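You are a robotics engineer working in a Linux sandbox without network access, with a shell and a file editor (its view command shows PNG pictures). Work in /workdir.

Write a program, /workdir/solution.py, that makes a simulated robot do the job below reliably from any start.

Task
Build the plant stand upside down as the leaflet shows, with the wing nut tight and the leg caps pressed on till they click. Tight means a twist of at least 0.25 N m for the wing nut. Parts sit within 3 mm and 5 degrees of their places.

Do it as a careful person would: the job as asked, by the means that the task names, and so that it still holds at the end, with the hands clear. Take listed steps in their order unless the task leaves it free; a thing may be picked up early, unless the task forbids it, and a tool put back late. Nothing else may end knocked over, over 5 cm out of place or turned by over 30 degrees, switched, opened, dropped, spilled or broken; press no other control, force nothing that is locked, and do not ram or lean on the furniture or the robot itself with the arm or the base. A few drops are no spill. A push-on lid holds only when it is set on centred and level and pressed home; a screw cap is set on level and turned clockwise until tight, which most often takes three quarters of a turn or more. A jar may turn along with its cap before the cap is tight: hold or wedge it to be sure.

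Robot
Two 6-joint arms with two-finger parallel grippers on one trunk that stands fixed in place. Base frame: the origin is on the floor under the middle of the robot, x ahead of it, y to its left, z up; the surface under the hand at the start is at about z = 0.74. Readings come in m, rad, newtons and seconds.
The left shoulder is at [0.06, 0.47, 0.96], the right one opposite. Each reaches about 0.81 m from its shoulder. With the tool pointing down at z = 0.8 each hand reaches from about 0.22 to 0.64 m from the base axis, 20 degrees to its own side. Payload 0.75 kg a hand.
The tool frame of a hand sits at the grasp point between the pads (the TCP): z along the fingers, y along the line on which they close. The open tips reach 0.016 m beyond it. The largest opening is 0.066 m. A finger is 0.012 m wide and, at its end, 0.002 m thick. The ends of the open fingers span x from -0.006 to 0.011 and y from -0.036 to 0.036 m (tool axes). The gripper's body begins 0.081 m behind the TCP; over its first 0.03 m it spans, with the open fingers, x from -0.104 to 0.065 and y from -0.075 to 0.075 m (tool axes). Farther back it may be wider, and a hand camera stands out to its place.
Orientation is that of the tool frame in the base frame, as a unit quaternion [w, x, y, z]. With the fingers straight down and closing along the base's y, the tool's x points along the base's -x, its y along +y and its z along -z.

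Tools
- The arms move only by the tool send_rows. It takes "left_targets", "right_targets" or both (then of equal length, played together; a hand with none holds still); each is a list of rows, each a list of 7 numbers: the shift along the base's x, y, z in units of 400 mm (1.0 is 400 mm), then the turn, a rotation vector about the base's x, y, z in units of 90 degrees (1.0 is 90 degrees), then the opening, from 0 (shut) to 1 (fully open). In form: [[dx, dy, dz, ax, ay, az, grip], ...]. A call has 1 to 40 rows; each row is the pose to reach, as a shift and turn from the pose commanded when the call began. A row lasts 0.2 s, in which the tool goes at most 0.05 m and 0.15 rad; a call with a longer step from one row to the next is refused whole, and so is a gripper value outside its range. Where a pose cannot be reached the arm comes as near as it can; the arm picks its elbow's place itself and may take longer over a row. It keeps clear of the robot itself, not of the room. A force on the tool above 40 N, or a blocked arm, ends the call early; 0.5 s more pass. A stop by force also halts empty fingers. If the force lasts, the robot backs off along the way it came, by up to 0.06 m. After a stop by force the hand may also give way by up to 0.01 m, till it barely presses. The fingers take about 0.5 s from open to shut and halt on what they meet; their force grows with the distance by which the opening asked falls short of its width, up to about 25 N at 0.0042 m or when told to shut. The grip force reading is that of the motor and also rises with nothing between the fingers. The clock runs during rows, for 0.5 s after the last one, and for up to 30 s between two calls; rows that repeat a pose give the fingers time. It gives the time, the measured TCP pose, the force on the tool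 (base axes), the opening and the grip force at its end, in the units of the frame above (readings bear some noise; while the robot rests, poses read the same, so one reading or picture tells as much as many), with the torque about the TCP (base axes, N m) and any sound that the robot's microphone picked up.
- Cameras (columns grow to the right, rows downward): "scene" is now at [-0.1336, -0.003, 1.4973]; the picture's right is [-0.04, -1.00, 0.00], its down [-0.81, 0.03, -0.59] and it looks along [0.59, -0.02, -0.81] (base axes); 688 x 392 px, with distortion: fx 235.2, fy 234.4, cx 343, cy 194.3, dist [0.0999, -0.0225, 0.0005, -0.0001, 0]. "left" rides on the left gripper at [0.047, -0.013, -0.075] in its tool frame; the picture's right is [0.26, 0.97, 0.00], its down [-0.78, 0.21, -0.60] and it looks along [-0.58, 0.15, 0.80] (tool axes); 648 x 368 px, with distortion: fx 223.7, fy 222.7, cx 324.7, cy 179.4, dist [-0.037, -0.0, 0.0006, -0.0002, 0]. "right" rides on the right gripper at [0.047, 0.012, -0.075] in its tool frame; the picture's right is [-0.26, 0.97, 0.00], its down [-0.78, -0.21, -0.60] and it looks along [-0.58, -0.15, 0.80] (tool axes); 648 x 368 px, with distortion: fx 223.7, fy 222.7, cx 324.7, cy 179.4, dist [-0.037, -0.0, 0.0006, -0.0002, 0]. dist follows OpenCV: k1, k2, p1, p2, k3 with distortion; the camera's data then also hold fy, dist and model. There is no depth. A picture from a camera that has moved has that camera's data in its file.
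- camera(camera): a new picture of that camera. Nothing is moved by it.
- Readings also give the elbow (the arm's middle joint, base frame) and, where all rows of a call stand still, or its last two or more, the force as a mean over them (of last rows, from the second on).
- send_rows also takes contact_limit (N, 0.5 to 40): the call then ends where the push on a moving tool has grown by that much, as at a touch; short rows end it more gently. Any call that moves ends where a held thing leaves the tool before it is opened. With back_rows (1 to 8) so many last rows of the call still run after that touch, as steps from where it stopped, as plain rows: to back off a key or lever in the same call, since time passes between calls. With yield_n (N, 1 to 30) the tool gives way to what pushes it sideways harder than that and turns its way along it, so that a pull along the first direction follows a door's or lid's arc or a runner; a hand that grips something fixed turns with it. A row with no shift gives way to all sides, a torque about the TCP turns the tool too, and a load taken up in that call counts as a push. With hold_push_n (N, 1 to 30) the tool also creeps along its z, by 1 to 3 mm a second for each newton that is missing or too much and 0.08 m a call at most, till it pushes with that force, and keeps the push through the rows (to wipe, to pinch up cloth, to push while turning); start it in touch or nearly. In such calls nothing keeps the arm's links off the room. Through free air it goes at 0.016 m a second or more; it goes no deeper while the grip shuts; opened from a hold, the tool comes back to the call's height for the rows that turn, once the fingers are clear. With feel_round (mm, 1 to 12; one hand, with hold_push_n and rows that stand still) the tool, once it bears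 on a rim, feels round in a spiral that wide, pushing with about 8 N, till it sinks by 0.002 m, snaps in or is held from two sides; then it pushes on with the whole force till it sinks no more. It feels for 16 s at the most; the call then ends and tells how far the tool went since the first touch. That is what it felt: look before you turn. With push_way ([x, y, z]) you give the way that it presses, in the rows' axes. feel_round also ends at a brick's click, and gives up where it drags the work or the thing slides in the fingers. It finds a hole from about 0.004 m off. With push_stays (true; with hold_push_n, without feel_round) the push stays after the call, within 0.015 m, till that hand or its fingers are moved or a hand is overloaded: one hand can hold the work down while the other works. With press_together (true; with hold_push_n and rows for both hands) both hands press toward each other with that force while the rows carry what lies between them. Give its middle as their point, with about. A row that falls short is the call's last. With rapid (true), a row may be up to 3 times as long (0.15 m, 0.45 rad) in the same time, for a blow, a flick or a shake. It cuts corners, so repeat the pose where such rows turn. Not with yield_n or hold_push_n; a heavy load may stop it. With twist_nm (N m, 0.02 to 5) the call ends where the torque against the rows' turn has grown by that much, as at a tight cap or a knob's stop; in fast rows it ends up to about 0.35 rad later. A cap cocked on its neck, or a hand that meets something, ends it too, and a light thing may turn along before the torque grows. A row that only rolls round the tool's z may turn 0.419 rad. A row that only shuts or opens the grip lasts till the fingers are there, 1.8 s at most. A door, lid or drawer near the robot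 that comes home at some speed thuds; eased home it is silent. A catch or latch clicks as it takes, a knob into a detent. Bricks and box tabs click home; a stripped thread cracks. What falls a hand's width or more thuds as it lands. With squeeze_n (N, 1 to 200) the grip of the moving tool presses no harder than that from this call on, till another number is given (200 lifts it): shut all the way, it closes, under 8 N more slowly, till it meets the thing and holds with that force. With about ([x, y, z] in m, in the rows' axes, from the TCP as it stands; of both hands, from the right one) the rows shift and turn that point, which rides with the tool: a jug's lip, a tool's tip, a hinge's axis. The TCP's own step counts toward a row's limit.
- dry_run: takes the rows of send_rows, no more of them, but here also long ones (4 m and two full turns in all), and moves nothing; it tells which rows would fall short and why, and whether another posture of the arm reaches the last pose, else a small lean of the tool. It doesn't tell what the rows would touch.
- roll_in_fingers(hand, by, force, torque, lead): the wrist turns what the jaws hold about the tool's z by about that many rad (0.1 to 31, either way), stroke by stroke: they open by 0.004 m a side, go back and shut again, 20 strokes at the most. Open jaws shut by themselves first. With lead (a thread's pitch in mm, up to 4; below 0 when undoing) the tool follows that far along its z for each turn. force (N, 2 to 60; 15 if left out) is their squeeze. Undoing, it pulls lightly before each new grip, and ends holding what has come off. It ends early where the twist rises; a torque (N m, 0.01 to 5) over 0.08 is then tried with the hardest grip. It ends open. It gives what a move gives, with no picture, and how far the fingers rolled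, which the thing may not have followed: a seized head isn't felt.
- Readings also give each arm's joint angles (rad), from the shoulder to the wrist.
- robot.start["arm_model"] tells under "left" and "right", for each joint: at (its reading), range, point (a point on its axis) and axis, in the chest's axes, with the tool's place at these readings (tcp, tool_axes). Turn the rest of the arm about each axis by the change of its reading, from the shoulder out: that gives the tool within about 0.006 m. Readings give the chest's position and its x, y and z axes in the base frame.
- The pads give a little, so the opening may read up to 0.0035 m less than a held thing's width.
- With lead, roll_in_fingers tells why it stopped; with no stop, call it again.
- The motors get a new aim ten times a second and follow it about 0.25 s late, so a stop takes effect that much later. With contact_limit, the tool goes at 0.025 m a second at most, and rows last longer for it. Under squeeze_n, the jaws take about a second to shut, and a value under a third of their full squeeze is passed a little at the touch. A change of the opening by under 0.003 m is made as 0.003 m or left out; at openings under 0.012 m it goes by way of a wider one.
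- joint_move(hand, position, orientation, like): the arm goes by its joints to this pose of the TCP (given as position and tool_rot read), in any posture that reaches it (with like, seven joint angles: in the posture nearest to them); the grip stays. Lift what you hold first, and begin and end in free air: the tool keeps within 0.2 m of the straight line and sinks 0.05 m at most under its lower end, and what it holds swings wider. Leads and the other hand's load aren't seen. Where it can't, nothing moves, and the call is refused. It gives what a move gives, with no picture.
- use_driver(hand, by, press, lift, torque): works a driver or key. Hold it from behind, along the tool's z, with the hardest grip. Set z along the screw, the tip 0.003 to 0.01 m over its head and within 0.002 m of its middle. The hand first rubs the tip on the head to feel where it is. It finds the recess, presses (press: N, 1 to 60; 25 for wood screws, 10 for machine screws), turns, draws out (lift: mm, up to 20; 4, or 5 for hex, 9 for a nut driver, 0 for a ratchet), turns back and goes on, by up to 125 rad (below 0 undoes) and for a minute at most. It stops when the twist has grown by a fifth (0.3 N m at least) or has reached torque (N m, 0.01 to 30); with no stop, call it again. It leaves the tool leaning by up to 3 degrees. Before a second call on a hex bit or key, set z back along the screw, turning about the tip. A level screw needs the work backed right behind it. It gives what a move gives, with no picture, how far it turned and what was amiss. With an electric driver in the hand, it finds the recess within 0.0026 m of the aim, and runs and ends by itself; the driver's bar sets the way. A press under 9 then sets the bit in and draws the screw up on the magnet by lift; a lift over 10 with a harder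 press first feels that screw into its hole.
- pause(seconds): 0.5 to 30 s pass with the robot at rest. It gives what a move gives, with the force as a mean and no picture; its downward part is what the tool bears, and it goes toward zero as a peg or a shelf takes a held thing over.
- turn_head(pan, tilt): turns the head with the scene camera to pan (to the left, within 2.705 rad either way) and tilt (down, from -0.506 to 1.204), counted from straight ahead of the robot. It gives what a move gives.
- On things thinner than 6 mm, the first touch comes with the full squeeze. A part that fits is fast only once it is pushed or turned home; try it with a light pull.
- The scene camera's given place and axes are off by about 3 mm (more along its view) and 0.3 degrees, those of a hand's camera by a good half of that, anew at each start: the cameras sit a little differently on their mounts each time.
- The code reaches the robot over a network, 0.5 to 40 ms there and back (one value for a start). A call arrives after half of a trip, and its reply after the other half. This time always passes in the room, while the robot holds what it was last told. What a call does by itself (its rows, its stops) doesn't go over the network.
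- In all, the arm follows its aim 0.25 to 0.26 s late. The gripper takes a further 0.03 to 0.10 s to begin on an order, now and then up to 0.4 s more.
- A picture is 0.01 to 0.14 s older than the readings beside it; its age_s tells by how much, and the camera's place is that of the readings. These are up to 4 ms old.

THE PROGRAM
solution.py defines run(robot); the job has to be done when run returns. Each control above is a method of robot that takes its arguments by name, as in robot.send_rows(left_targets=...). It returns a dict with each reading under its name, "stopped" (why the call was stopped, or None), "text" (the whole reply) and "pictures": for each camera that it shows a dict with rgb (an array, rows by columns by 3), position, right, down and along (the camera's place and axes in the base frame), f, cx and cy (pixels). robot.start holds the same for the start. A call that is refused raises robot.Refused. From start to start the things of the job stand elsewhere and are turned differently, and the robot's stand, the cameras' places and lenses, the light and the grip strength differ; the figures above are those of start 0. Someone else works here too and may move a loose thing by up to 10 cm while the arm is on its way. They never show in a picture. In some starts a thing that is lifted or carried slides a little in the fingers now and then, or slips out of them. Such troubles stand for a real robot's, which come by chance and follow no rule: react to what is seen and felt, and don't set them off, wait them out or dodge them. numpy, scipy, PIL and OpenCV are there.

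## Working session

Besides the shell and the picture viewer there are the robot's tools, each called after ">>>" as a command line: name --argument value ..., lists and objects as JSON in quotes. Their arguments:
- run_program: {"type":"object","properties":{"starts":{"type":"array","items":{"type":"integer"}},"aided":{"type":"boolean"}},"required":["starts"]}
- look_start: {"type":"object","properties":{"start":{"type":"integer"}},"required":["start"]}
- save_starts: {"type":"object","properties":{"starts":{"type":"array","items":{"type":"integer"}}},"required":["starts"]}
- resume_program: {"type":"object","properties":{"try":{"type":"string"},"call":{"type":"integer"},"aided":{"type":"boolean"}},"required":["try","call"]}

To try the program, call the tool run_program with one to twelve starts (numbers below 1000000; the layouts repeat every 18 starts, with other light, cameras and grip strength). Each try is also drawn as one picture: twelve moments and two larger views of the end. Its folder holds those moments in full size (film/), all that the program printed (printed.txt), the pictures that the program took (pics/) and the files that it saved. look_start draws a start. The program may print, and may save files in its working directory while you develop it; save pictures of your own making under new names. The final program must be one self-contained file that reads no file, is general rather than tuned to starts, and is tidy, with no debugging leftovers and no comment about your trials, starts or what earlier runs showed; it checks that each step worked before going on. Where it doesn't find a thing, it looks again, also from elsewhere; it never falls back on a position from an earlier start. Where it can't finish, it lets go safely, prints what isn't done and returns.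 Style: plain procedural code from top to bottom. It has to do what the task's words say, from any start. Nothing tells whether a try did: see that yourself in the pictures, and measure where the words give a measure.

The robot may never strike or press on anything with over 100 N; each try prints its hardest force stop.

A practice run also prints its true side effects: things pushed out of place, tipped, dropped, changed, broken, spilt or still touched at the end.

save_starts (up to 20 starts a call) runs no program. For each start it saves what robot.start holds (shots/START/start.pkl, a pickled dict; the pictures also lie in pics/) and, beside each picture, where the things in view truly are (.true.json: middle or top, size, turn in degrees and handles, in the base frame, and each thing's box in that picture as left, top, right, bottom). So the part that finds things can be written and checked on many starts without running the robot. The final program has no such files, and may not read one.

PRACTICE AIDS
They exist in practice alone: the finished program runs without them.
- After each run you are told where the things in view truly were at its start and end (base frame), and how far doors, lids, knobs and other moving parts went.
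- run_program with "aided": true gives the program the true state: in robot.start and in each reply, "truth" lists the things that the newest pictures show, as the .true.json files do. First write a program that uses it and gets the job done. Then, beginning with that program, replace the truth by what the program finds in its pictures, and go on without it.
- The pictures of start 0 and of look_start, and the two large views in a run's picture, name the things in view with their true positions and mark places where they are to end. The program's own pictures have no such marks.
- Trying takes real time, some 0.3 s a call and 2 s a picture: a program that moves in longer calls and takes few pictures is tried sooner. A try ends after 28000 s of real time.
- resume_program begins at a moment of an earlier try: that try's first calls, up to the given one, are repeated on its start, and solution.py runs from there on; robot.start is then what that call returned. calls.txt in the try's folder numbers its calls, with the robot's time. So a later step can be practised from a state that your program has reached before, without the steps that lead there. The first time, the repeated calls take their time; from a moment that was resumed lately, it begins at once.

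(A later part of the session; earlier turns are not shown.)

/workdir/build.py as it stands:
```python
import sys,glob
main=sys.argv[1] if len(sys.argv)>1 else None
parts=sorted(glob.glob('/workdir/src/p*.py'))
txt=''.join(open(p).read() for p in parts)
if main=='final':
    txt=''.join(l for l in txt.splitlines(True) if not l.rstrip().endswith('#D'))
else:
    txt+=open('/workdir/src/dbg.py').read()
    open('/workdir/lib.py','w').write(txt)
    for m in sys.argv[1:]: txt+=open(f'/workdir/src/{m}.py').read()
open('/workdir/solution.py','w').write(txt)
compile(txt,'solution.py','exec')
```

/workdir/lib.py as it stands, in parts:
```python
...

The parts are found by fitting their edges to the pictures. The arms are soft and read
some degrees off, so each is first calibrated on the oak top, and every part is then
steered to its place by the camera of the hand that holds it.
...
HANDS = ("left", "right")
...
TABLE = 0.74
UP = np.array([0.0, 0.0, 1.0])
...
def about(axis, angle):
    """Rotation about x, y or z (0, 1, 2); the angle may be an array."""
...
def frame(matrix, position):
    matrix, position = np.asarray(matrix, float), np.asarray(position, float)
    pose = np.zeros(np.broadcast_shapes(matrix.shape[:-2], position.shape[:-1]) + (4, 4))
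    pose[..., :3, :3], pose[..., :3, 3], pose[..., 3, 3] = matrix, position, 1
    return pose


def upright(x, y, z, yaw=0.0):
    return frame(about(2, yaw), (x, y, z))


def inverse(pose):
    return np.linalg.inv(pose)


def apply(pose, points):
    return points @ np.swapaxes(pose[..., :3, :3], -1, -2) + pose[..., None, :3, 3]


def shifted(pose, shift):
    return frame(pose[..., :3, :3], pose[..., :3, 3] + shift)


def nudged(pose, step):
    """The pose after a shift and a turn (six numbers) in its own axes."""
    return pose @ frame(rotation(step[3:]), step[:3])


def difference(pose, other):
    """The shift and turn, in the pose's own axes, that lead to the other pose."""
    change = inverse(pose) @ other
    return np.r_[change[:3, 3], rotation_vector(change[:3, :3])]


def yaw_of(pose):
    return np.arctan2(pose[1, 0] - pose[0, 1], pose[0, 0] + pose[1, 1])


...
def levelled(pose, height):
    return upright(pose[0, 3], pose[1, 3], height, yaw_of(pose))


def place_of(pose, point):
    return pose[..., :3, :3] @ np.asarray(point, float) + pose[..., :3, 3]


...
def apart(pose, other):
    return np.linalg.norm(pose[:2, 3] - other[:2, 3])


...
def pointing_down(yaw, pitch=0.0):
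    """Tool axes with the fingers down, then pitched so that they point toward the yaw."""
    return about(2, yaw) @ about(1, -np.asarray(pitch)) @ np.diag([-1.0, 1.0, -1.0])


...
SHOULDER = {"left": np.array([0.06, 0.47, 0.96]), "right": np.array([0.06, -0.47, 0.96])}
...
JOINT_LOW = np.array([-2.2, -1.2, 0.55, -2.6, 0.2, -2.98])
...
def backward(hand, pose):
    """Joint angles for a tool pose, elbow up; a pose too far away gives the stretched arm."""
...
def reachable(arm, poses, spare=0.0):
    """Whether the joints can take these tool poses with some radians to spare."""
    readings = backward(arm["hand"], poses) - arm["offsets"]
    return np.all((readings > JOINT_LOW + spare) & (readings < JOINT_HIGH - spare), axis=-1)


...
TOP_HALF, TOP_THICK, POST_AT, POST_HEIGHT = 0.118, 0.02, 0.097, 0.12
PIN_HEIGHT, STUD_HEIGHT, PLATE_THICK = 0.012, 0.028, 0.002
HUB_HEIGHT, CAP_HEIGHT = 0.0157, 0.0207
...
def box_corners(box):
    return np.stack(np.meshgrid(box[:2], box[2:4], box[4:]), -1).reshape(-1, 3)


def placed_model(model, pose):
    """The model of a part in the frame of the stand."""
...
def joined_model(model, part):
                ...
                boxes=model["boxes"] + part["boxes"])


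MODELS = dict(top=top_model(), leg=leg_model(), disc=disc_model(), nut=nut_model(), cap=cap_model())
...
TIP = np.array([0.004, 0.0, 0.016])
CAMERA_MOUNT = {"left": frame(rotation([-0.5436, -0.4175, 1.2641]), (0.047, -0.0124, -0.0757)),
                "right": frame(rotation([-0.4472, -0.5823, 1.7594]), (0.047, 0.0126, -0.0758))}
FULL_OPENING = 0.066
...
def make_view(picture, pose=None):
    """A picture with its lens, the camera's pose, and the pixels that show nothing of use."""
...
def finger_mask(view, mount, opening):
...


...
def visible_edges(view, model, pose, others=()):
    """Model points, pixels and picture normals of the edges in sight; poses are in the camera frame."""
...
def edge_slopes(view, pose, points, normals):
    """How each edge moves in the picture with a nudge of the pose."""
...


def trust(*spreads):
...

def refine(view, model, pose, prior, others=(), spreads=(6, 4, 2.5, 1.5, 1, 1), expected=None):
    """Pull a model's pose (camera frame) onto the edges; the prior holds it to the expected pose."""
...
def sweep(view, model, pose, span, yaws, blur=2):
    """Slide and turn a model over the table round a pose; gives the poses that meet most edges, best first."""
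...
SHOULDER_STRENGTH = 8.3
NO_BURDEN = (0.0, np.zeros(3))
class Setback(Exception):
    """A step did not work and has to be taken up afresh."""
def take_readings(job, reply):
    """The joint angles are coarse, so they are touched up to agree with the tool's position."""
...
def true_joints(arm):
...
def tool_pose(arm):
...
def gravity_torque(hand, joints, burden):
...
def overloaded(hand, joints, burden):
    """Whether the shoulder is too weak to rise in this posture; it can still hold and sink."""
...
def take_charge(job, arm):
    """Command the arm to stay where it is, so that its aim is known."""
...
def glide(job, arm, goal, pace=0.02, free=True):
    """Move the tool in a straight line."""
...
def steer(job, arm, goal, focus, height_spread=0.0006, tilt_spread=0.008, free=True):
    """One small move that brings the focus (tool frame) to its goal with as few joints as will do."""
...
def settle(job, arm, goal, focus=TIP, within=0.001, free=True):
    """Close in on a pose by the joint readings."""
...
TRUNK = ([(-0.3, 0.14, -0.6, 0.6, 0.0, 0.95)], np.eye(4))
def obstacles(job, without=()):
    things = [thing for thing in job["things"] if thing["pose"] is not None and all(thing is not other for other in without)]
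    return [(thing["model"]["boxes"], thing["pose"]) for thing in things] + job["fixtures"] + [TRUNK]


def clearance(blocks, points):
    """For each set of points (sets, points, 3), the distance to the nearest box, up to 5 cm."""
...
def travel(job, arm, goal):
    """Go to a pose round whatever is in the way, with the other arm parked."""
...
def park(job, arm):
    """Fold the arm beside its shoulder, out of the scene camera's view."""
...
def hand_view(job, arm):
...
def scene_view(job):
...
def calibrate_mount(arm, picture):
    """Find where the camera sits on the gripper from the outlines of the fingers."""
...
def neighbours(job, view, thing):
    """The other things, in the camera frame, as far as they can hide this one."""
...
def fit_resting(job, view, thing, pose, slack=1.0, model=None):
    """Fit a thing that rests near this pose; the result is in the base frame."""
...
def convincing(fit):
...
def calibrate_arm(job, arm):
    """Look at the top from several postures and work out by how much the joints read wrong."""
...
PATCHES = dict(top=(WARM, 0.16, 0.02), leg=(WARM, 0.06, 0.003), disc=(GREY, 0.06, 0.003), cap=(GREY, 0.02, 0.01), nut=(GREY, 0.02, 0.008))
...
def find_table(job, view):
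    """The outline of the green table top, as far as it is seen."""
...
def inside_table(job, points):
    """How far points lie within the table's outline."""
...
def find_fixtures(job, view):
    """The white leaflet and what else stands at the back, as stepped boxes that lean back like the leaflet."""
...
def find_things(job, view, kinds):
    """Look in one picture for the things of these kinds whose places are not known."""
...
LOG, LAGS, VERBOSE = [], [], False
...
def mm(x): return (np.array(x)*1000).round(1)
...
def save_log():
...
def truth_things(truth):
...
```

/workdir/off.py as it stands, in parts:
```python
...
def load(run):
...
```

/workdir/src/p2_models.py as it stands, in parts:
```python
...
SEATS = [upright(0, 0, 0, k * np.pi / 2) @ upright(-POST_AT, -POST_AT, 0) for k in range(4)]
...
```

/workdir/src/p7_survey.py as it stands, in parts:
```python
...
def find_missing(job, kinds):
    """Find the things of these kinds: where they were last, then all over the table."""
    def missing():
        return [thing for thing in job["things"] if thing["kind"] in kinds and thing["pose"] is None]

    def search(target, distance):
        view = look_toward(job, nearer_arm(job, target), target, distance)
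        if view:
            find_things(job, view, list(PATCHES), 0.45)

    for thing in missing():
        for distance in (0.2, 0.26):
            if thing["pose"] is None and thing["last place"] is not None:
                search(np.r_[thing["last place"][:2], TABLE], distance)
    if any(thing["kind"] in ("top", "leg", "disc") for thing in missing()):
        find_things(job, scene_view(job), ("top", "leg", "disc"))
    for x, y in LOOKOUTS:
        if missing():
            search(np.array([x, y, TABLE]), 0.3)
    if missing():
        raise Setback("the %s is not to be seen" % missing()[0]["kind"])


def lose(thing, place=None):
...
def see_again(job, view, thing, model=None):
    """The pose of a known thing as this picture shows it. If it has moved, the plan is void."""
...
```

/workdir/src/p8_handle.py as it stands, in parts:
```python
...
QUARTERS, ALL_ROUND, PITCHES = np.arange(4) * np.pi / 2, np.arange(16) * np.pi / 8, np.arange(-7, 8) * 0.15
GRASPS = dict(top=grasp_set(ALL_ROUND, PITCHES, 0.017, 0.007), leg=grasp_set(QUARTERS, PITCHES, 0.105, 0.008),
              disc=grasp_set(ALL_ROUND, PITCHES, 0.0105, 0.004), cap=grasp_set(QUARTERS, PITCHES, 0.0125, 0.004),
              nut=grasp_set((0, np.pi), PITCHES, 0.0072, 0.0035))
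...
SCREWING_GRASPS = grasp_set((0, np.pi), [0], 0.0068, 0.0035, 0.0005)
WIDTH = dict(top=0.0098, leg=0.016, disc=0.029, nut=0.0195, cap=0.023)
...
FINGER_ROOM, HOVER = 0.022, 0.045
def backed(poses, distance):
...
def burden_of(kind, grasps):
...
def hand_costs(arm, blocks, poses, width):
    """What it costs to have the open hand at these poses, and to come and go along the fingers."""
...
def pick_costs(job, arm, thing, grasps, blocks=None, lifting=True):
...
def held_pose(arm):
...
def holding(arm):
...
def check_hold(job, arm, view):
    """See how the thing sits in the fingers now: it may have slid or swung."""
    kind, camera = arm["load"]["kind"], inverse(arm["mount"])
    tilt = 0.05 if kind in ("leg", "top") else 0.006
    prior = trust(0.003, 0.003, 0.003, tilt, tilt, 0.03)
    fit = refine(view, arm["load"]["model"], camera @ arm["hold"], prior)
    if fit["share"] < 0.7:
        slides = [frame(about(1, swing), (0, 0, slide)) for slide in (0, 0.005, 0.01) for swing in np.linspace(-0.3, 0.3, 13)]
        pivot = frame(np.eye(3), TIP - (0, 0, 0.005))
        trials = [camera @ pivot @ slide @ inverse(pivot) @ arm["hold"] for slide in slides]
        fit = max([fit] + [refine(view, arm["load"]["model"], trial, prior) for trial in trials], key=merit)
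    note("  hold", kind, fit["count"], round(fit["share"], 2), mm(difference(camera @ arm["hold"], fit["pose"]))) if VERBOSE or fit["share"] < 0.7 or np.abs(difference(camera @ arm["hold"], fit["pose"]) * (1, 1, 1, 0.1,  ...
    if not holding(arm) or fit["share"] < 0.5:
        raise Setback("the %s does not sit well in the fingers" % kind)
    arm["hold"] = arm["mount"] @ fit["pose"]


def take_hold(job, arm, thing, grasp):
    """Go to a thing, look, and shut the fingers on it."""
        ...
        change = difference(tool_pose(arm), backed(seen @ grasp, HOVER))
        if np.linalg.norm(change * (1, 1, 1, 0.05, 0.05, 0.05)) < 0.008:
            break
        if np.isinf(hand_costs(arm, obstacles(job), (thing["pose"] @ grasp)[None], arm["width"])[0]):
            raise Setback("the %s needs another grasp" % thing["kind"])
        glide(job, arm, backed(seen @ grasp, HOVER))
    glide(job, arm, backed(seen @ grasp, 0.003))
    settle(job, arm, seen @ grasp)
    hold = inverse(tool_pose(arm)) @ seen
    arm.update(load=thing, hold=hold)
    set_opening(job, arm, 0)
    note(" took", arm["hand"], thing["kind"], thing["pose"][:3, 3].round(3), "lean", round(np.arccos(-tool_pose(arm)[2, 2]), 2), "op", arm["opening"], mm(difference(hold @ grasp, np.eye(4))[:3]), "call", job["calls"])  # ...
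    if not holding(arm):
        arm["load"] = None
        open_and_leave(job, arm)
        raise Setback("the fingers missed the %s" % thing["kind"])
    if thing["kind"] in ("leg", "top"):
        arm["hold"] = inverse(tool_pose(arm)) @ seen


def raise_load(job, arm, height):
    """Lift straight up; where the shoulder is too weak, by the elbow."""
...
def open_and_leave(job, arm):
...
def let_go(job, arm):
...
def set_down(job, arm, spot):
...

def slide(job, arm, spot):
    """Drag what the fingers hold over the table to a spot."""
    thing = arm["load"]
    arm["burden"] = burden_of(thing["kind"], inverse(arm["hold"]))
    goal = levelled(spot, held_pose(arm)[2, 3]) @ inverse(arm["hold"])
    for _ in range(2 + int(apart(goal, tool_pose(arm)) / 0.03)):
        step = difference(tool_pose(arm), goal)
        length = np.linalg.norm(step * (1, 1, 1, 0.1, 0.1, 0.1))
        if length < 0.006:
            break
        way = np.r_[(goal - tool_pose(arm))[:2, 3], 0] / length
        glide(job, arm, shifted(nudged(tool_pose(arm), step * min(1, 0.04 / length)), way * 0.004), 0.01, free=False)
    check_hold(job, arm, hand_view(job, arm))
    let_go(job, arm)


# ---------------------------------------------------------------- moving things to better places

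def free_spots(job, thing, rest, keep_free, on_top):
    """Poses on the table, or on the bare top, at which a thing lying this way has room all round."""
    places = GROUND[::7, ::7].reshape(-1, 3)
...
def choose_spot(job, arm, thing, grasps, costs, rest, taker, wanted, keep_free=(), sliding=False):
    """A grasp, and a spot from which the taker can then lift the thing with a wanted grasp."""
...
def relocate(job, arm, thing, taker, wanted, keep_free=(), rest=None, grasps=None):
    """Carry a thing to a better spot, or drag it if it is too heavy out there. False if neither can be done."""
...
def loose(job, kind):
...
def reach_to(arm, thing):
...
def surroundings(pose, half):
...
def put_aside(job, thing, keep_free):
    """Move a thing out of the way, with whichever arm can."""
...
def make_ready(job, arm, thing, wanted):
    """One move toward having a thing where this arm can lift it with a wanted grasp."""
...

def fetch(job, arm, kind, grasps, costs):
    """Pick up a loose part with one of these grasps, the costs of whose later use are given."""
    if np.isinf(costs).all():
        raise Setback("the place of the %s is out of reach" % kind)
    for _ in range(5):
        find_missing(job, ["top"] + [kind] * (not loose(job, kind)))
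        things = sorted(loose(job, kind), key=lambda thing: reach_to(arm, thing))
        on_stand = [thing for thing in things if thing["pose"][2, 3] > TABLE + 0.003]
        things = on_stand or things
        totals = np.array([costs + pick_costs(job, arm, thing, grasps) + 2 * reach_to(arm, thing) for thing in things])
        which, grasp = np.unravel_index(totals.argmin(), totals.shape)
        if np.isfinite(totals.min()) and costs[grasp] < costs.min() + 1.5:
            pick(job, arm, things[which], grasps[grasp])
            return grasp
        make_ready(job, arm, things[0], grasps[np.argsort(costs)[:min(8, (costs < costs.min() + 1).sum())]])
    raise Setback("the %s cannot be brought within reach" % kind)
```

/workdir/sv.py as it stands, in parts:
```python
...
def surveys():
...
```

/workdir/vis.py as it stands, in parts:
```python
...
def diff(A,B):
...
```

```bash
cd /workdir; python - <<'E'
p='/workdir/src/p8_handle.py'; s=open(p).read()
def rep(a,b):
    global s
    assert a in s, a
    s=s.replace(a,b)
rep('''    hold = inverse(tool_pose(arm)) @ seen
    arm.update(load=thing, hold=hold)
    set_opening(job, arm, 0)
''','''    set_opening(job, arm, 0)
    hold = inverse(tool_pose(arm)) @ seen
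''')
rep('''        arm["load"] = None
        open_and_leave(job, arm)
        raise Setback("the fingers missed the %s" % thing["kind"])
    if thing["kind"] in ("leg", "top"):
        arm["hold"] = inverse(tool_pose(arm)) @ seen
''','''        open_and_leave(job, arm)
        raise Setback("the fingers missed the %s" % thing["kind"])
    arm.update(load=thing, hold=hold)
''')
rep('''    if not holding(arm) or fit["share"] < 0.5:
        raise Setback("the %s does not sit well in the fingers" % kind)
    arm["hold"] = arm["mount"] @ fit["pose"]
''','''    if not holding(arm):
        raise Setback("the %s has slipped" % kind)
    if fit["share"] > 0.5:
        arm["hold"] = arm["mount"] @ fit["pose"]
    return fit["share"] > 0.5
''')
i=s.index('def slide('); j=s.index('# ---------------------------------------------------------------- moving things')
s=s[:i]+'''def slide(job, arm, spot):
    """Drag what the fingers hold over the table to a spot, making up for the lag of the soft joints."""
    arm["burden"] = burden_of(arm["load"]["kind"], inverse(arm["hold"]))
    start, lag, done = tool_pose(arm), np.zeros(6), 0.0
    way = difference(start, levelled(spot, held_pose(arm)[2, 3]) @ inverse(arm["hold"]))
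    stride = 0.02 / max(0.02, np.linalg.norm(way * (1, 1, 1, 0.1, 0.1, 0.1)))
    for _ in range(int(12 + 2 / stride)):
        behind = apart(tool_pose(arm), nudged(start, way * done))
        if done == 1 and behind < 0.005:
            break
        done = min(1, done + stride * (behind < 0.014))
        joints = backward(arm["hand"], nudged(start, way * done))
        follow(job, arm, [joints + lag], 0.012, free=False)
        lag += joints - true_joints(arm)
    note("  slid", round(done, 2), mm(behind), "steps", _, "lag", mm(lag), arm["force"])  #D
    check_hold(job, arm, hand_view(job, arm))
    let_go(job, arm)


'''+s[j:]
rep('''def fetch(job, arm, kind, grasps, costs):
    """Pick up a loose part with one of these grasps, the costs of whose later use are given."""''','''def fetch(job, arm, kind, grasps, costs, place):
    """Pick up a loose part for a place, with one of these grasps, the costs of whose later use are given."""''')
rep('''        totals = np.array([costs + pick_costs(job, arm, thing, grasps) + 2 * reach_to(arm, thing) for thing in things])
''','''        totals = np.array([costs + pick_costs(job, arm, thing, grasps, lifting=apart(thing["pose"], place) > 0.015)
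                           + 2 * reach_to(arm, thing) for thing in things])
''')
open(p,'w').write(s)
E
cat > src/p9_build.py <<'E'
# ---------------------------------------------------------------- setting a part on the stand
# A seat is a part's pose in the frame of the top. The entry is the height above its seat at
# which a part first meets the pins, the stud or the post.

DISC_SEAT, NUT_SEAT, CAP_SEAT = PLATE_THICK, PLATE_THICK + HUB_HEIGHT, POST_HEIGHT - 0.0143
ENTRY = dict(leg=PIN_HEIGHT, disc=STUD_HEIGHT - DISC_SEAT, nut=STUD_HEIGHT - NUT_SEAT, cap=POST_HEIGHT - CAP_SEAT)
FOCUS = dict(leg=np.array([0.038, 0.038, 0.0]), disc=np.zeros(3), nut=np.zeros(3), cap=np.zeros(3))


def sight_error(view, model, pose, others, focus):
    """How well a fit in this view would place the focus sideways."""
    points, _, normals = visible_edges(view, model, pose, others)
    slopes = edge_slopes(view, pose, points, normals)
    spread = np.linalg.inv(slopes.T @ slopes + trust(0.005, 0.005, 0.003, 0.02, 0.02, 0.05))
    effect = np.c_[np.eye(3), np.cross(np.eye(3), focus).T][:2]
    return np.sqrt(np.trace(effect @ spread @ effect.T))


def seat_costs(job, arm, kind, seats, grasps):
    """What it costs to bring a part to each seat with each grasp."""
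    top = job["top"]
    poses = (top["pose"] @ seats)[:, None] @ grasps
    blocks = [(top["model"]["boxes"], top["pose"]), TRUNK] + job["fixtures"]
    costs = hand_costs(arm, blocks, poses.reshape(-1, 4, 4), WIDTH[kind]).reshape(poses.shape[:2])
    costs[~reachable(arm, shifted(poses, UP * (ENTRY[kind] + 0.018)), 0.01)] = np.inf
    if kind == "leg":
        view = dict(arm["lens"], blind=finger_mask(arm["lens"], arm["mount"], WIDTH[kind]))
        for k, j in zip(*np.nonzero(np.isfinite(costs))):
            torque = gravity_torque(arm["hand"], backward(arm["hand"], poses[k, j]), burden_of(kind, grasps[j]))[1]
            leg, stand = inverse(grasps[j] @ arm["mount"]), inverse(shifted(poses[k, j], UP * 0.016) @ arm["mount"]) @ top["pose"]
            error = np.hypot(sight_error(view, MODELS[kind], leg, (), FOCUS[kind]),
                             sight_error(view, top["model"], stand, [(MODELS[kind]["solids"], leg)], place_of(seats[k], FOCUS[kind])))
            costs[k, j] += error / 0.0004 + 1.2 * max(0, torque - SHOULDER_STRENGTH + 0.4)
            note("   option", j % 4, round(PITCHES[j // 4], 2), "torque", round(torque, 1), "sight", mm(error), round(costs[k, j], 2)) if VERBOSE else 0  #D
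    return costs


def misfit(kind, place, pose):
    """Shift and turn of a part's focus away from its place."""
    focus = frame(np.eye(3), FOCUS[kind])
    return difference(place @ focus, pose @ focus)


def sight_seat(job, arm, seat, model):
    """Where the held part belongs, as the hand camera sees it now. Round parts may keep their turn."""
    view, kind = hand_view(job, arm), arm["load"]["kind"]
    if not check_hold(job, arm, view):
        raise Setback("the %s does not sit well in the fingers" % kind)
    place = see_again(job, view, job["top"], model) @ seat
    return place @ upright(0, 0, 0, yaw_of(inverse(place) @ held_pose(arm))) if kind in ("disc", "nut") else place


def align(job, arm, seat, model, offset):
    """Steer the held part to just above its entry; gives its place."""
    kind = arm["load"]["kind"]
    arm["burden"] = burden_of(kind, inverse(arm["hold"]))
    for look in range(8):
        place = shifted(sight_seat(job, arm, seat, model), offset)
        above = shifted(place, UP * (ENTRY[kind] + 0.004))
        error = misfit(kind, above, held_pose(arm))
        note("  align", look, mm(error)) if VERBOSE else 0  #D
        if np.linalg.norm(error * (1, 1, 0.12, 0.012, 0.012, 0.05 if kind == "leg" else 0.015)) < 0.0006 + 0.0001 * look:
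            note("  aligned", look, mm(error), "call", job["calls"])  #D
            return place
        goal, focus = above @ inverse(arm["hold"]), place_of(arm["hold"], FOCUS[kind])
        if error[2] < -0.002:
            settle(job, arm, shifted(tool_pose(arm), -UP * error[2]), focus)
        settle(job, arm, goal, focus, 0.0005)
    raise Setback("the %s cannot be lined up with its place" % kind)


def bear_down(job, arm, goal, focus, push):
    """Move toward a goal while pushing down with this force."""
    mass, centre = burden_of(arm["load"]["kind"], inverse(arm["hold"]))
    arm["burden"] = (mass - push / 9.81, centre)
    steer(job, arm, goal, focus, free=False)


def sink(job, arm, place, height, hardest):
    """Lower the held part to this height over its place; where it sticks, push a little harder."""
    goal, focus, push = place @ inverse(arm["hold"]), place_of(arm["hold"], FOCUS[arm["load"]["kind"]]), 0
    now = (place_of(tool_pose(arm), focus) - place_of(goal, focus))[2]
    trace = []  #D
    while now > height + 0.0007 and push <= hardest:
        bear_down(job, arm, shifted(goal, UP * max(now - 0.003, height - 0.0015)), focus, push)
        before, now = now, (place_of(tool_pose(arm), focus) - place_of(goal, focus))[2]
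        trace.append("%d:%.1f" % (push, 1000 * now))  #D
        push = 0 if before - now > 0.0012 else push + 3
    note("  sink", *trace)  #D


def insert(job, arm, seat, model, depth):
    """Line the held part up and lower it till it is this deep in; if it lands on the rim, lift it and try again."""
    kind = arm["load"]["kind"]
    for trial in range(5):
        offset = 0.0007 * about(2, 2.1 * trial)[:, 0] * (trial > 1)
        place = align(job, arm, seat, model, offset)
        sink(job, arm, place, ENTRY[kind] - depth - 0.002, 6 if kind != "nut" else 3)
        place = sight_seat(job, arm, seat, model)
        error = misfit(kind, place, held_pose(arm))
        note("  in", mm(error))  #D
        if error[2] < ENTRY[kind] - depth and np.hypot(*error[:2]) < 0.0015 and np.hypot(*error[3:5]) < 0.06:
            return place
    raise Setback("the %s does not go on" % kind)


def bring(job, arm, kind, seats, grasps, more_costs=0):
    """Fetch a part and carry it over one of these seats, which is returned."""
    costs = seat_costs(job, arm, kind, seats, grasps) + more_costs
    grasp = fetch(job, arm, kind, grasps, costs.min(0), job["top"]["pose"] @ seats[0])
    seat = seats[costs[:, grasp].argmin()]
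    goal = shifted(job["top"]["pose"] @ seat, UP * (ENTRY[kind] + 0.017)) @ inverse(arm["hold"])
    note(" bring", arm["hand"], kind, "cost", round(costs[:, grasp].min(), 2), "torque", round(gravity_torque(arm["hand"], backward(arm["hand"], goal), arm["burden"])[1], 1), "r", round(np.linalg.norm((goal[:3, 3] - SHOULDER[arm["hand"]])[:2]), 3))  #D
    if kind != "leg" or apart(held_pose(arm), job["top"]["pose"] @ seat) > 0.015:
        travel(job, arm, goal)
    return seat


def build_in(job, thing, seat):
    job["things"] = [other for other in job["things"] if other is not thing]
    job["top"]["model"] = joined_model(job["top"]["model"], placed_model(thing["model"], seat))
    job["built"].append((thing["kind"], seat))


def confirm(job, arm, thing, seat, model=None):
    """Look whether the part that was let go sits in its place."""
    view, kind = hand_view(job, arm), thing["kind"]
    place = see_again(job, view, job["top"], model) @ seat
    fit = max((fit_resting(job, view, thing, pose, 2) for pose in (place, thing["pose"])), key=merit)
    error = misfit(kind, place, fit["pose"])
    note(" confirm", kind, fit["count"], round(fit["share"], 2), mm(error), "call", job["calls"])  #D
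    if not convincing(fit):
        thing["dropped"] = True
        lose(thing)
        raise Setback("the %s is not in its place" % kind)
    thing["pose"] = fit["pose"]
    if np.abs(error[:3]).max() > 0.0022 or np.hypot(*error[3:5]) > 0.045:
        raise Setback("the %s is not right down" % kind)
    build_in(job, thing, seat)


# ---------------------------------------------------------------- getting ready

def get_bearings(job):
    """Find the table and all parts, and calibrate both arms."""
    if job["table"] is None or job["top"]["pose"] is None:
        view = scene_view(job)
        find_table(job, view)
        find_fixtures(job, view)
        find_things(job, view, ("top", "leg", "disc"))
    find_missing(job, ["top"])
    for hand in HANDS:
        if not job[hand]["calibrated"]:
            calibrate_arm(job, job[hand])
    find_missing(job, list(PATCHES))


def share_out(top_pose):
    """Hand, seat and reach for each corner: two to an arm, the farther one first."""
    reach = {hand: [np.linalg.norm(((top_pose @ seat)[:3, 3] - SHOULDER[hand])[:2]) for seat in SEATS] for hand in HANDS}
    order = np.argsort(np.subtract(reach["left"], reach["right"]))
    return [(hand, SEATS[k], reach[hand][k]) for hand, corners in zip(HANDS, (order[:2], order[2:]))
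            for k in sorted(corners, key=lambda k: -reach[hand][k])]


def site_cost(job, pose, spare):
    """The longest reach to a corner, if the top is on the table and the left hand can stand upright over the stud."""
    over_stud = frame(pointing_down(0), pose[:3, 3] + UP * 0.065)
    wrist = backward("left", over_stud)[2] - job["left"]["offsets"][2]
    if wrist < JOINT_LOW[2] + 0.04 + 10 * spare or inside_table(job, apply(pose, box_corners(MODELS["top"]["boxes"][0]))).min() < spare - 0.025:
        return np.inf
    return max(0.53, *[reach for _, _, reach in share_out(pose)])


def in_the_way(job, start, site):
    blocks = [surroundings(nudged(start, difference(start, site) * share), TOP_HALF) for share in np.linspace(0, 1, 7)]
    things = [thing for thing in job["things"] if thing is not job["top"] and thing["pose"] is not None and thing["pose"][2, 3] < TABLE + 0.015]
    return [thing for thing in things if clearance(blocks, apply(thing["pose"], thing["model"]["points"])[None])[0] < 0.01], blocks


def place_top(job):
    """Draw the top by its stud to where both arms can work on it."""
    top = job["top"]
    for _ in range(8):
        find_missing(job, ["top"])
        sites = [upright(x, y, top["pose"][2, 3], yaw_of(top["pose"])) for x in np.arange(0.35, 0.52, 0.01) for y in np.arange(-0.04, 0.15, 0.01)]
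        costs = np.array([site_cost(job, site, 0.012) + 0.05 * apart(site, top["pose"]) for site in sites])
        if site_cost(job, top["pose"], 0) <= costs.min() + (0.06 if job["built"] else 0.018):
            return
        site = min((sites[k] for k in np.argsort(costs)[:20]),
                   key=lambda site: site_cost(job, site, 0.012) + 0.05 * apart(site, top["pose"]) + 0.008 * len(in_the_way(job, top["pose"], site)[0]))
        blockers, blocks = in_the_way(job, top["pose"], site)
        note("site", site[:2, 3], round(site_cost(job, site, 0.012), 3), "now", round(site_cost(job, top["pose"], 0), 3), [thing["kind"] for thing in blockers])  #D
        if blockers:
            if not any(put_aside(job, thing, blocks + [surroundings(site, TOP_HALF + 0.04)]) for thing in blockers):
                raise Setback("the way for the top cannot be cleared")
            continue
        costs = [pick_costs(job, job[hand], top, GRASPS["top"]) + hand_costs(job[hand], obstacles(job, [top]), site @ GRASPS["top"], WIDTH["top"])
                 for hand in HANDS]
        if np.isinf(costs).all():
            raise Setback("the stud is out of reach")
        which, grasp = np.unravel_index(np.argmin(costs), np.shape(costs))
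        take_hold(job, job[HANDS[which]], top, GRASPS["top"][grasp])
        slide(job, job[HANDS[which]], site)
        see_again(job, hand_view(job, job[HANDS[which]]), top)
    raise Setback("the top does not stay in its place")


def share_caps(job):
    """Give the left arm two caps while the bare top can serve to pass them over."""
    left, grasps = job["left"], GRASPS["cap"][np.abs(GRASPS["cap"][:, 2, 2]) > 0.999]
    for _ in range(8):
        find_missing(job, ["top", "cap"])
        by_stand = [surroundings(job["top"]["pose"], TOP_HALF + 0.04)]
        caps = sorted(loose(job, "cap"), key=lambda cap: reach_to(left, cap))[:2]
        far = [cap for cap in caps if pick_costs(job, left, cap, GRASPS["cap"]).min() > 0.8 and reach_to(left, cap) > 0.55]
        near = [cap for cap in caps if reach_to(left, cap) > 0.55 or clearance(by_stand, cap["pose"][None, None, :3, 3])[0] < 0.01]
        if far:
            if not relocate(job, job["right"], far[0], left, GRASPS["cap"][np.abs(GRASPS["cap"][:, 2, 2]) > 0.98]):
                make_ready(job, job["right"], far[0], grasps)
        elif near:
            if not relocate(job, left, near[0], left, grasps, by_stand):
                make_ready(job, left, near[0], grasps)
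        else:
            return
    raise Setback("the caps cannot be shared out")


# ---------------------------------------------------------------- the steps of the leaflet

def next_corner(job, kind):
    """The arm and the leg's seat at the next corner that lacks a part of this kind."""
    done = [seat for built, seat in job["built"] if built == kind]
    return next((job[hand], seat) for hand, seat, _ in share_out(job["top"]["pose"]) if all(apart(seat, other) > 0.01 for other in done))


def fit_leg(job):
    place_top(job)
    arm, seat = next_corner(job, "leg")
    bring(job, arm, "leg", seat[None], GRASPS["leg"])
    leg = arm["load"]
    sink(job, arm, insert(job, arm, seat, None, 0.003), 0, 6)
    let_go(job, arm)
    confirm(job, arm, leg, seat)


def fit_disc(job):
    place_top(job)
    arm, grasps = job["left"], GRASPS["disc"][np.abs(GRASPS["disc"][:, 2, 2]) > 0.95]
    seat = bring(job, arm, "disc", upright(0, 0, DISC_SEAT, ALL_ROUND), grasps)
    disc = arm["load"]
    sink(job, arm, insert(job, arm, seat, None, 0.004), 0, 6)
    let_go(job, arm)
    confirm(job, arm, disc, upright(0, 0, DISC_SEAT))


def roll(job, arm, by):
    """Turn the wrist alone. The nut shifts a little in the fingers, which may stop the call."""
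    try:
        follow(job, arm, [true_joints(arm) + (0, 0, 0, 0, 0, by)], free=False)
    except Setback as setback:
        note("  roll", setback, arm["opening"])  #D
        if arm["opening"] < 0.012:
            raise


def start_nut(job, arm):
    """Set the nut on the stud, give it nearly a turn, and try with a light pull whether the thread has taken."""
    seats = upright(0, 0, NUT_SEAT, np.arange(48) * np.pi / 24)
    rolls = backward("left", (job["top"]["pose"] @ seats)[:, None] @ SCREWING_GRASPS)[..., 5] - arm["offsets"][5]
    seat = bring(job, arm, "nut", seats, SCREWING_GRASPS, np.abs(rolls + 2.7))
    for _ in range(3):
        insert(job, arm, seat, None, -0.0012)
        arm["burden"] = (-0.25, TIP)
        for _ in range(3):
            if arm["joints"][5] < 2.7:
                roll(job, arm, 2.9 - arm["joints"][5])
        height, arm["burden"] = tool_pose(arm)[2, 3], (0.25, TIP)
        steer(job, arm, shifted(tool_pose(arm), UP * 0.003), TIP, free=False)
        note("  pull", mm(tool_pose(arm)[2, 3] - height), "op", arm["opening"])  #D
        if not holding(arm) and arm["opening"] < 0.012:
            raise Setback("the nut has slipped")
        if tool_pose(arm)[2, 3] < height + 0.0025:
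            arm["load"].update(pose=held_pose(arm), threaded=True)
            arm.update(load=None, burden=NO_BURDEN)
            follow(job, arm, [true_joints(arm)], free=False)
            return
        raise_load(job, arm, 0.006)
        roll(job, arm, -2.7 - arm["joints"][5])
    raise Setback("the thread does not take")


def sight_nut(job, arm, nut):
    """The nut's pose on the stud and its height over its seat."""
    view = hand_view(job, arm)
    stand, back = see_again(job, view, job["top"]), inverse(view["pose"])
    height = (inverse(job["top"]["pose"]) @ nut["pose"])[2, 3]
    prior, others = trust(0.0003, 0.0003, 0.002, 0.005, 0.005, 0.3), neighbours(job, view, nut)
    trials = sweep(view, nut["model"], stand @ upright(0, 0, np.clip(height, NUT_SEAT, STUD_HEIGHT)), 0.003, ALL_ROUND / 2)[:3]
    fit = max((refine(view, nut["model"], back @ stand @ upright(0, 0, height, yaw_of(inverse(stand) @ trial)), prior, others)
               for trial in trials), key=merit)
    if not convincing(fit):
        raise Setback("the nut is not to be seen on the stud")
    nut["pose"] = job["top"]["pose"] @ inverse(stand) @ view["pose"] @ fit["pose"]
    note("  nut", fit["count"], round(fit["share"], 2), mm((inverse(stand) @ view["pose"] @ fit["pose"])[:3, 3] - UP * NUT_SEAT), end=" ")  #D
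    return view["pose"] @ fit["pose"], (inverse(stand) @ view["pose"] @ fit["pose"])[2, 3] - NUT_SEAT


def fit_nut(job):
    """Run the nut down in half turns, the last ones in small steps, till the wrist feels it tight."""
    arm, nut = job["left"], next(thing for thing in job["things"] if thing["kind"] == "nut")
    if not nut["threaded"]:
        place_top(job)
        start_nut(job, arm)
    else:
        set_opening(job, arm, FULL_OPENING)
        travel(job, arm, backed(min(nut["pose"] @ SCREWING_GRASPS, key=lambda pose: abs(backward("left", pose)[5])), HOVER))
    for _ in range(24):
        set_opening(job, arm, FULL_OPENING)
        if arm["joints"][5] > 0:
            roll(job, arm, -0.5 - arm["joints"][5])
        seen, height = sight_nut(job, arm, nut)
        goals = seen @ SCREWING_GRASPS
        rolls = backward("left", goals)[:, 5] - arm["offsets"][5]
        roll(job, arm, rolls[np.argmin(rolls + 10 * (rolls < -2.9))] - arm["joints"][5])
        goal = goals[np.argmin(rolls + 10 * (rolls < -2.9))]
        if np.linalg.norm((goal - tool_pose(arm))[:3, 3]) > 0.008:
            glide(job, arm, goal)
        settle(job, arm, goal, TIP * (0, 0, 1), 0.0007)
        set_opening(job, arm, 0)
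        note("q5", round(arm["joints"][5], 2), "op", arm["opening"], end=" ")  #D
        while arm["joints"][5] < 2.8 and arm["twist"] < 0.5:
            roll(job, arm, 0.07 if height < 0.002 else 2.9 - arm["joints"][5])
            note("%.2f/%.2f/%.1f" % (arm["joints"][5], arm["twist"], 1000 * arm["opening"]), end=" ") if arm["twist"] > 0.14 or height > 0.002 else 0  #D
        note()  #D
        if arm["twist"] >= 0.5:
            follow(job, arm, [true_joints(arm)], free=False)
            set_opening(job, arm, FULL_OPENING)
            if sight_nut(job, arm, nut)[1] < 0.0015:
                glide(job, arm, backed(tool_pose(arm), HOVER))
                build_in(job, nut, inverse(job["top"]["pose"]) @ nut["pose"])
                return
    raise Setback("the nut does not get tight")


def fit_cap(job):
    find_missing(job, ["top"])
    arm, corner = next_corner(job, "cap")
    model = dict(job["top"]["model"], edges=placed_model(MODELS["leg"], corner)["edges"])
    seat = bring(job, arm, "cap", corner @ upright(0, 0, CAP_SEAT, QUARTERS), GRASPS["cap"])
    cap, job["heard"] = arm["load"], ""
    place = insert(job, arm, seat, model, 0.004)
    sink(job, arm, place, 0, 3)
    for push in (10, 15, 20, 25, 30):
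        if "snap" not in job["heard"]:
            bear_down(job, arm, shifted(tool_pose(arm), -UP * 0.002), TIP, push)
            note("  press", push, mm(misfit("cap", place, held_pose(arm))[:3]), arm["force"], job["heard"])  #D
    clicked = "snap" in job["heard"]
    let_go(job, arm)
    if not clicked:
        raise Setback("the cap has not clicked")
    confirm(job, arm, cap, seat, model)


# ---------------------------------------------------------------- the whole job

def put_back(job, arm):
    """Set down what the hand holds, on a free spot if there is one."""
    thing = arm["load"]
    if thing is job["top"] or held_pose(arm)[2, 3] < TABLE + 0.004:
        return let_go(job, arm)
    if job["top"]["pose"] is not None:
        raise_load(job, arm, 0.015)
    thing["pose"] = held_pose(arm)
    by_stand = [surroundings(job["top"]["pose"], TOP_HALF + 0.01)] if job["top"]["pose"] is not None else []
    plan = choose_spot(job, arm, thing, inverse(arm["hold"])[None], np.zeros(1), np.eye(4), arm, GRASPS["cap"][:0], by_stand)
    if plan and not arm["stuck"]:
        arm["stuck"] = True
        set_down(job, arm, plan[1])
    else:
        sink(job, arm, shifted(held_pose(arm), UP * (TABLE - held_pose(arm)[2, 3])), 0, 6)
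        let_go(job, arm)
        thing["dropped"] = True
    arm["stuck"] = False


def free_hands(job):
    """After a setback: set down what is still held, and note what has slipped out."""
    for hand in HANDS:
        arm = job[hand]
        if arm["load"] and holding(arm):
            put_back(job, arm)
        elif arm["load"]:
            arm["load"]["dropped"] = arm["load"] is not job["top"]
            lose(arm["load"], held_pose(arm)[:3, 3])
            arm.update(load=None, burden=NO_BURDEN, stuck=False)
            open_and_leave(job, arm)
        elif arm["grip"] == 0:
            arm["burden"] = NO_BURDEN
            open_and_leave(job, arm)


def attempt(job, step):
    """Take a step up to eight times; gives what stood in its way the last time, or None."""
    trouble = None
    for _ in range(8):
        note("==", step.__name__, "call", job["calls"], "t", round(time.process_time()))  #D
        try:
            free_hands(job)
            step(job)
            return None
        except Setback as setback:
            trouble = setback
            note("SETBACK", setback, "call", job["calls"])  #D
    return trouble


def withdraw(job):
    free_hands(job)
    for hand in HANDS:
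        park(job, job[hand])


def begin(robot):
    kinds = ["top"] + 4 * ["leg"] + ["disc", "nut"] + 4 * ["cap"]
    things = [{"kind": kind, "model": MODELS[kind], "pose": None, "last place": None, "dropped": False, "threaded": False} for kind in kinds]
    job = dict(robot=robot, things=things, top=things[0], built=[], table=None, fixtures=[], heard="", chance=np.random.default_rng(0))
    for hand in HANDS:
        job[hand] = dict(hand=hand, offsets=np.zeros(6), bias=np.zeros((2, 6)), mount=CAMERA_MOUNT[hand], calibrated=False,
                         parked=False, stuck=False, grip=1.0, width=0.0, load=None, hold=None, burden=NO_BURDEN)
    take_readings(job, robot.start)
    for hand in HANDS:
        calibrate_mount(job[hand], robot.start["pictures"][hand])
        take_charge(job, job[hand])
    return job


STEPS = ([("finding the parts", get_bearings), ("placing the top", place_top), ("sharing out the caps", share_caps)]
         + 4 * [("a leg", fit_leg)] + [("the disc", fit_disc), ("the wing nut", fit_nut)] + 4 * [("a cap", fit_cap)])


def run(robot):
    job = begin(robot)
    robot.turn_head(pan=0.0, tilt=0.95)
    job["calls"] += 1  #D
    for k, (_, step) in enumerate(STEPS):
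        trouble = attempt(job, step)
        if trouble:
            print("Stopped, because %s. Not done: %s." % (trouble, ", ".join(name for name, _ in STEPS[k:])))
            break
    else:
        print("The stand is built.")
    attempt(job, withdraw)


E
cat > src/xrun.py <<'E'

_run = run
def run(robot):
    try:
        _run(robot)
    finally:
        save_log()
E
cat > fake.py <<'E'
"""Planner check without the robot: perfect tracking and perfect sight."""
import sys,time,lib,traceback
from lib import *
from sv import surveys
S=surveys()
class Robot:
    class Refused(Exception): pass
    def turn_head(self,**k): pass
def setup(s):
    d=S[s]; st=pickle.load(open(f'shots/{s%18}/start.pkl','rb'))
    robot=Robot(); robot.start=st
    lib.take_charge=lambda job,arm: arm.update(aim=arm['joints'])
    lib.note=lambda *a,**k: None
    job=begin(robot); v=make_view(d['picture']); find_table(job,v); find_fixtures(job,v)
    T=truth_things(d['start']+d['truth'])
    for t in job['things']:
        c=[u for u in T if u['kind']==t['kind']]
        if c: t['pose']=c[0]['pose']; T=[u for u in T if u is not c[0]]
        else: t['pose']=upright(0.3,-0.5,0.74); print('missing',t['kind'])
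    def follow(job,arm,track,pace=0,free=True):
        q=np.vstack([true_joints(arm),np.array(track)])
        if arm['load'] and arm['burden'][0]>0.3 and free:
            back=np.minimum(np.diff(q[:,1]),0)@overloaded(arm['hand'],q[:-1],arm['burden'])
            if back<-0.012: print('   HEAVY BACK',round(back,3))
        arm['joints']=q[-1].copy(); job['calls']+=1
        if not free and arm['load'] and arm['burden'][0]<-0.9: job['heard']+='snap'
    def set_opening(job,arm,o):
        arm['grip']=min(1,o/.066); arm['opening']=min(o,.066) if o else arm['width']-0.001
    lib.follow=follow; lib.set_opening=set_opening
    lib.hand_view=lambda job,arm: None
    lib.see_again=lambda job,view,thing,model=None: thing['pose']
    lib.check_hold=lambda job,arm,view: True
    lib.confirm=lambda job,arm,thing,seat,model=None: build_in(job,thing,seat)
    def nut(job):
        arm=job['left']; seats = upright(0, 0, NUT_SEAT, np.arange(48) * np.pi / 24)
        rolls = backward("left", (job["top"]["pose"] @ seats)[:, None] @ SCREWING_GRASPS)[..., 5]
        seat = bring(job, arm, "nut", seats, SCREWING_GRASPS, np.abs(rolls + 2.7)); n=arm['load']; let_go(job,arm); build_in(job,n,seat)
    def note(*a,**k):
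        if str(a[0]).strip() in KEEP: print(*a,**k)
    lib.note=note
    return job,nut
KEEP=('relocate','drag','SETBACK','site','bring','tight way')
if __name__=='__main__':
    for s in map(int,sys.argv[1:]):
        print('#',s); t0=time.time(); job,nut=setup(s)
        for name,step in STEPS[1:]:
            try: (nut if step is fit_nut else step)(job)
            except Setback as e: print('FAILED',name,e, traceback.format_exc().splitlines()[-6:-2:2]); break
        print('time',round(time.time()-t0),'calls',job['calls'])
E
python build.py xrun; python fake.py 18 19 20
```

```text
# 18
site [0.39 0.  ] 0.607 now inf ['leg', 'leg']
 relocate left leg to [0.419 0.323 0.74 ]
site [0.39 0.  ] 0.607 now inf ['leg']
 relocate left leg to [0.382 0.476 0.74 ]
site [0.39 0.  ] 0.607 now inf []
 relocate right cap to [ 0.33  -0.002  0.76 ]
 relocate right cap to [0.388 0.06  0.76 ]
 relocate left cap to [0.344 0.204 0.74 ]
 relocate left cap to [0.54  0.204 0.74 ]
 bring left leg cost 1.21 torque 8.1 r 0.528
 bring left leg cost 0.77 torque 7.2 r 0.457
 bring right leg cost 2.7 torque 9.2 r 0.602
 bring right leg cost 0.7 torque 7.0 r 0.44
 bring left disc cost 0.39 torque 6.0 r 0.577
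 bring left nut cost 0.61 torque 5.8 r 0.574
 bring left cap cost 0.06 torque 5.1 r 0.529
 bring left cap cost 0.04 torque 4.3 r 0.459
 bring right cap cost 0.37 torque 5.5 r 0.601
 bring right cap cost 0.06 torque 4.1 r 0.441
tight way right -0.0061
time 14 calls 218
# 19
site [0.38 0.01] 0.56 now inf ['leg', 'leg']
 relocate left leg to [0.349 0.338 0.74 ]
site [0.38 0.01] 0.56 now inf ['leg']
FAILED placing the top the way for the top cannot be cleared ['  File "/workdir/fake.py", line 47, in <module>', '         ~~~~~~~~~~~~~~~~~~~~~~~~~~~~~~~~~~^^^^^']
time 2 calls 10
# 20
site [0.43 0.03] 0.624 now inf ['leg']
 relocate left leg to [0.479 0.501 0.74 ]
site [0.43 0.03] 0.624 now inf []
 relocate right cap to [0.373 0.011 0.76 ]
 relocate right cap to [0.411 0.087 0.76 ]
 relocate left cap to [0.4   0.232 0.74 ]
 relocate left cap to [0.456 0.26  0.74 ]
 bring left leg cost 2.19 torque 9.0 r 0.573
 drag left leg to [0.537 0.248 0.74 ]
 bring left leg cost 0.89 torque 6.5 r 0.44
 bring right leg cost 3.22 torque 9.6 r 0.62
 bring right leg cost 0.65 torque 7.8 r 0.487
 bring left disc cost 0.4 torque 6.1 r 0.578
 bring left nut cost 0.68 torque 5.8 r 0.574
 bring left cap cost 0.17 torque 5.5 r 0.573
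 bring left cap cost 0.06 torque 4.1 r 0.442
 bring right cap cost 0.36 torque 5.8 r 0.619
 bring right cap cost 0.06 torque 4.7 r 0.488
time 9 calls 220
```

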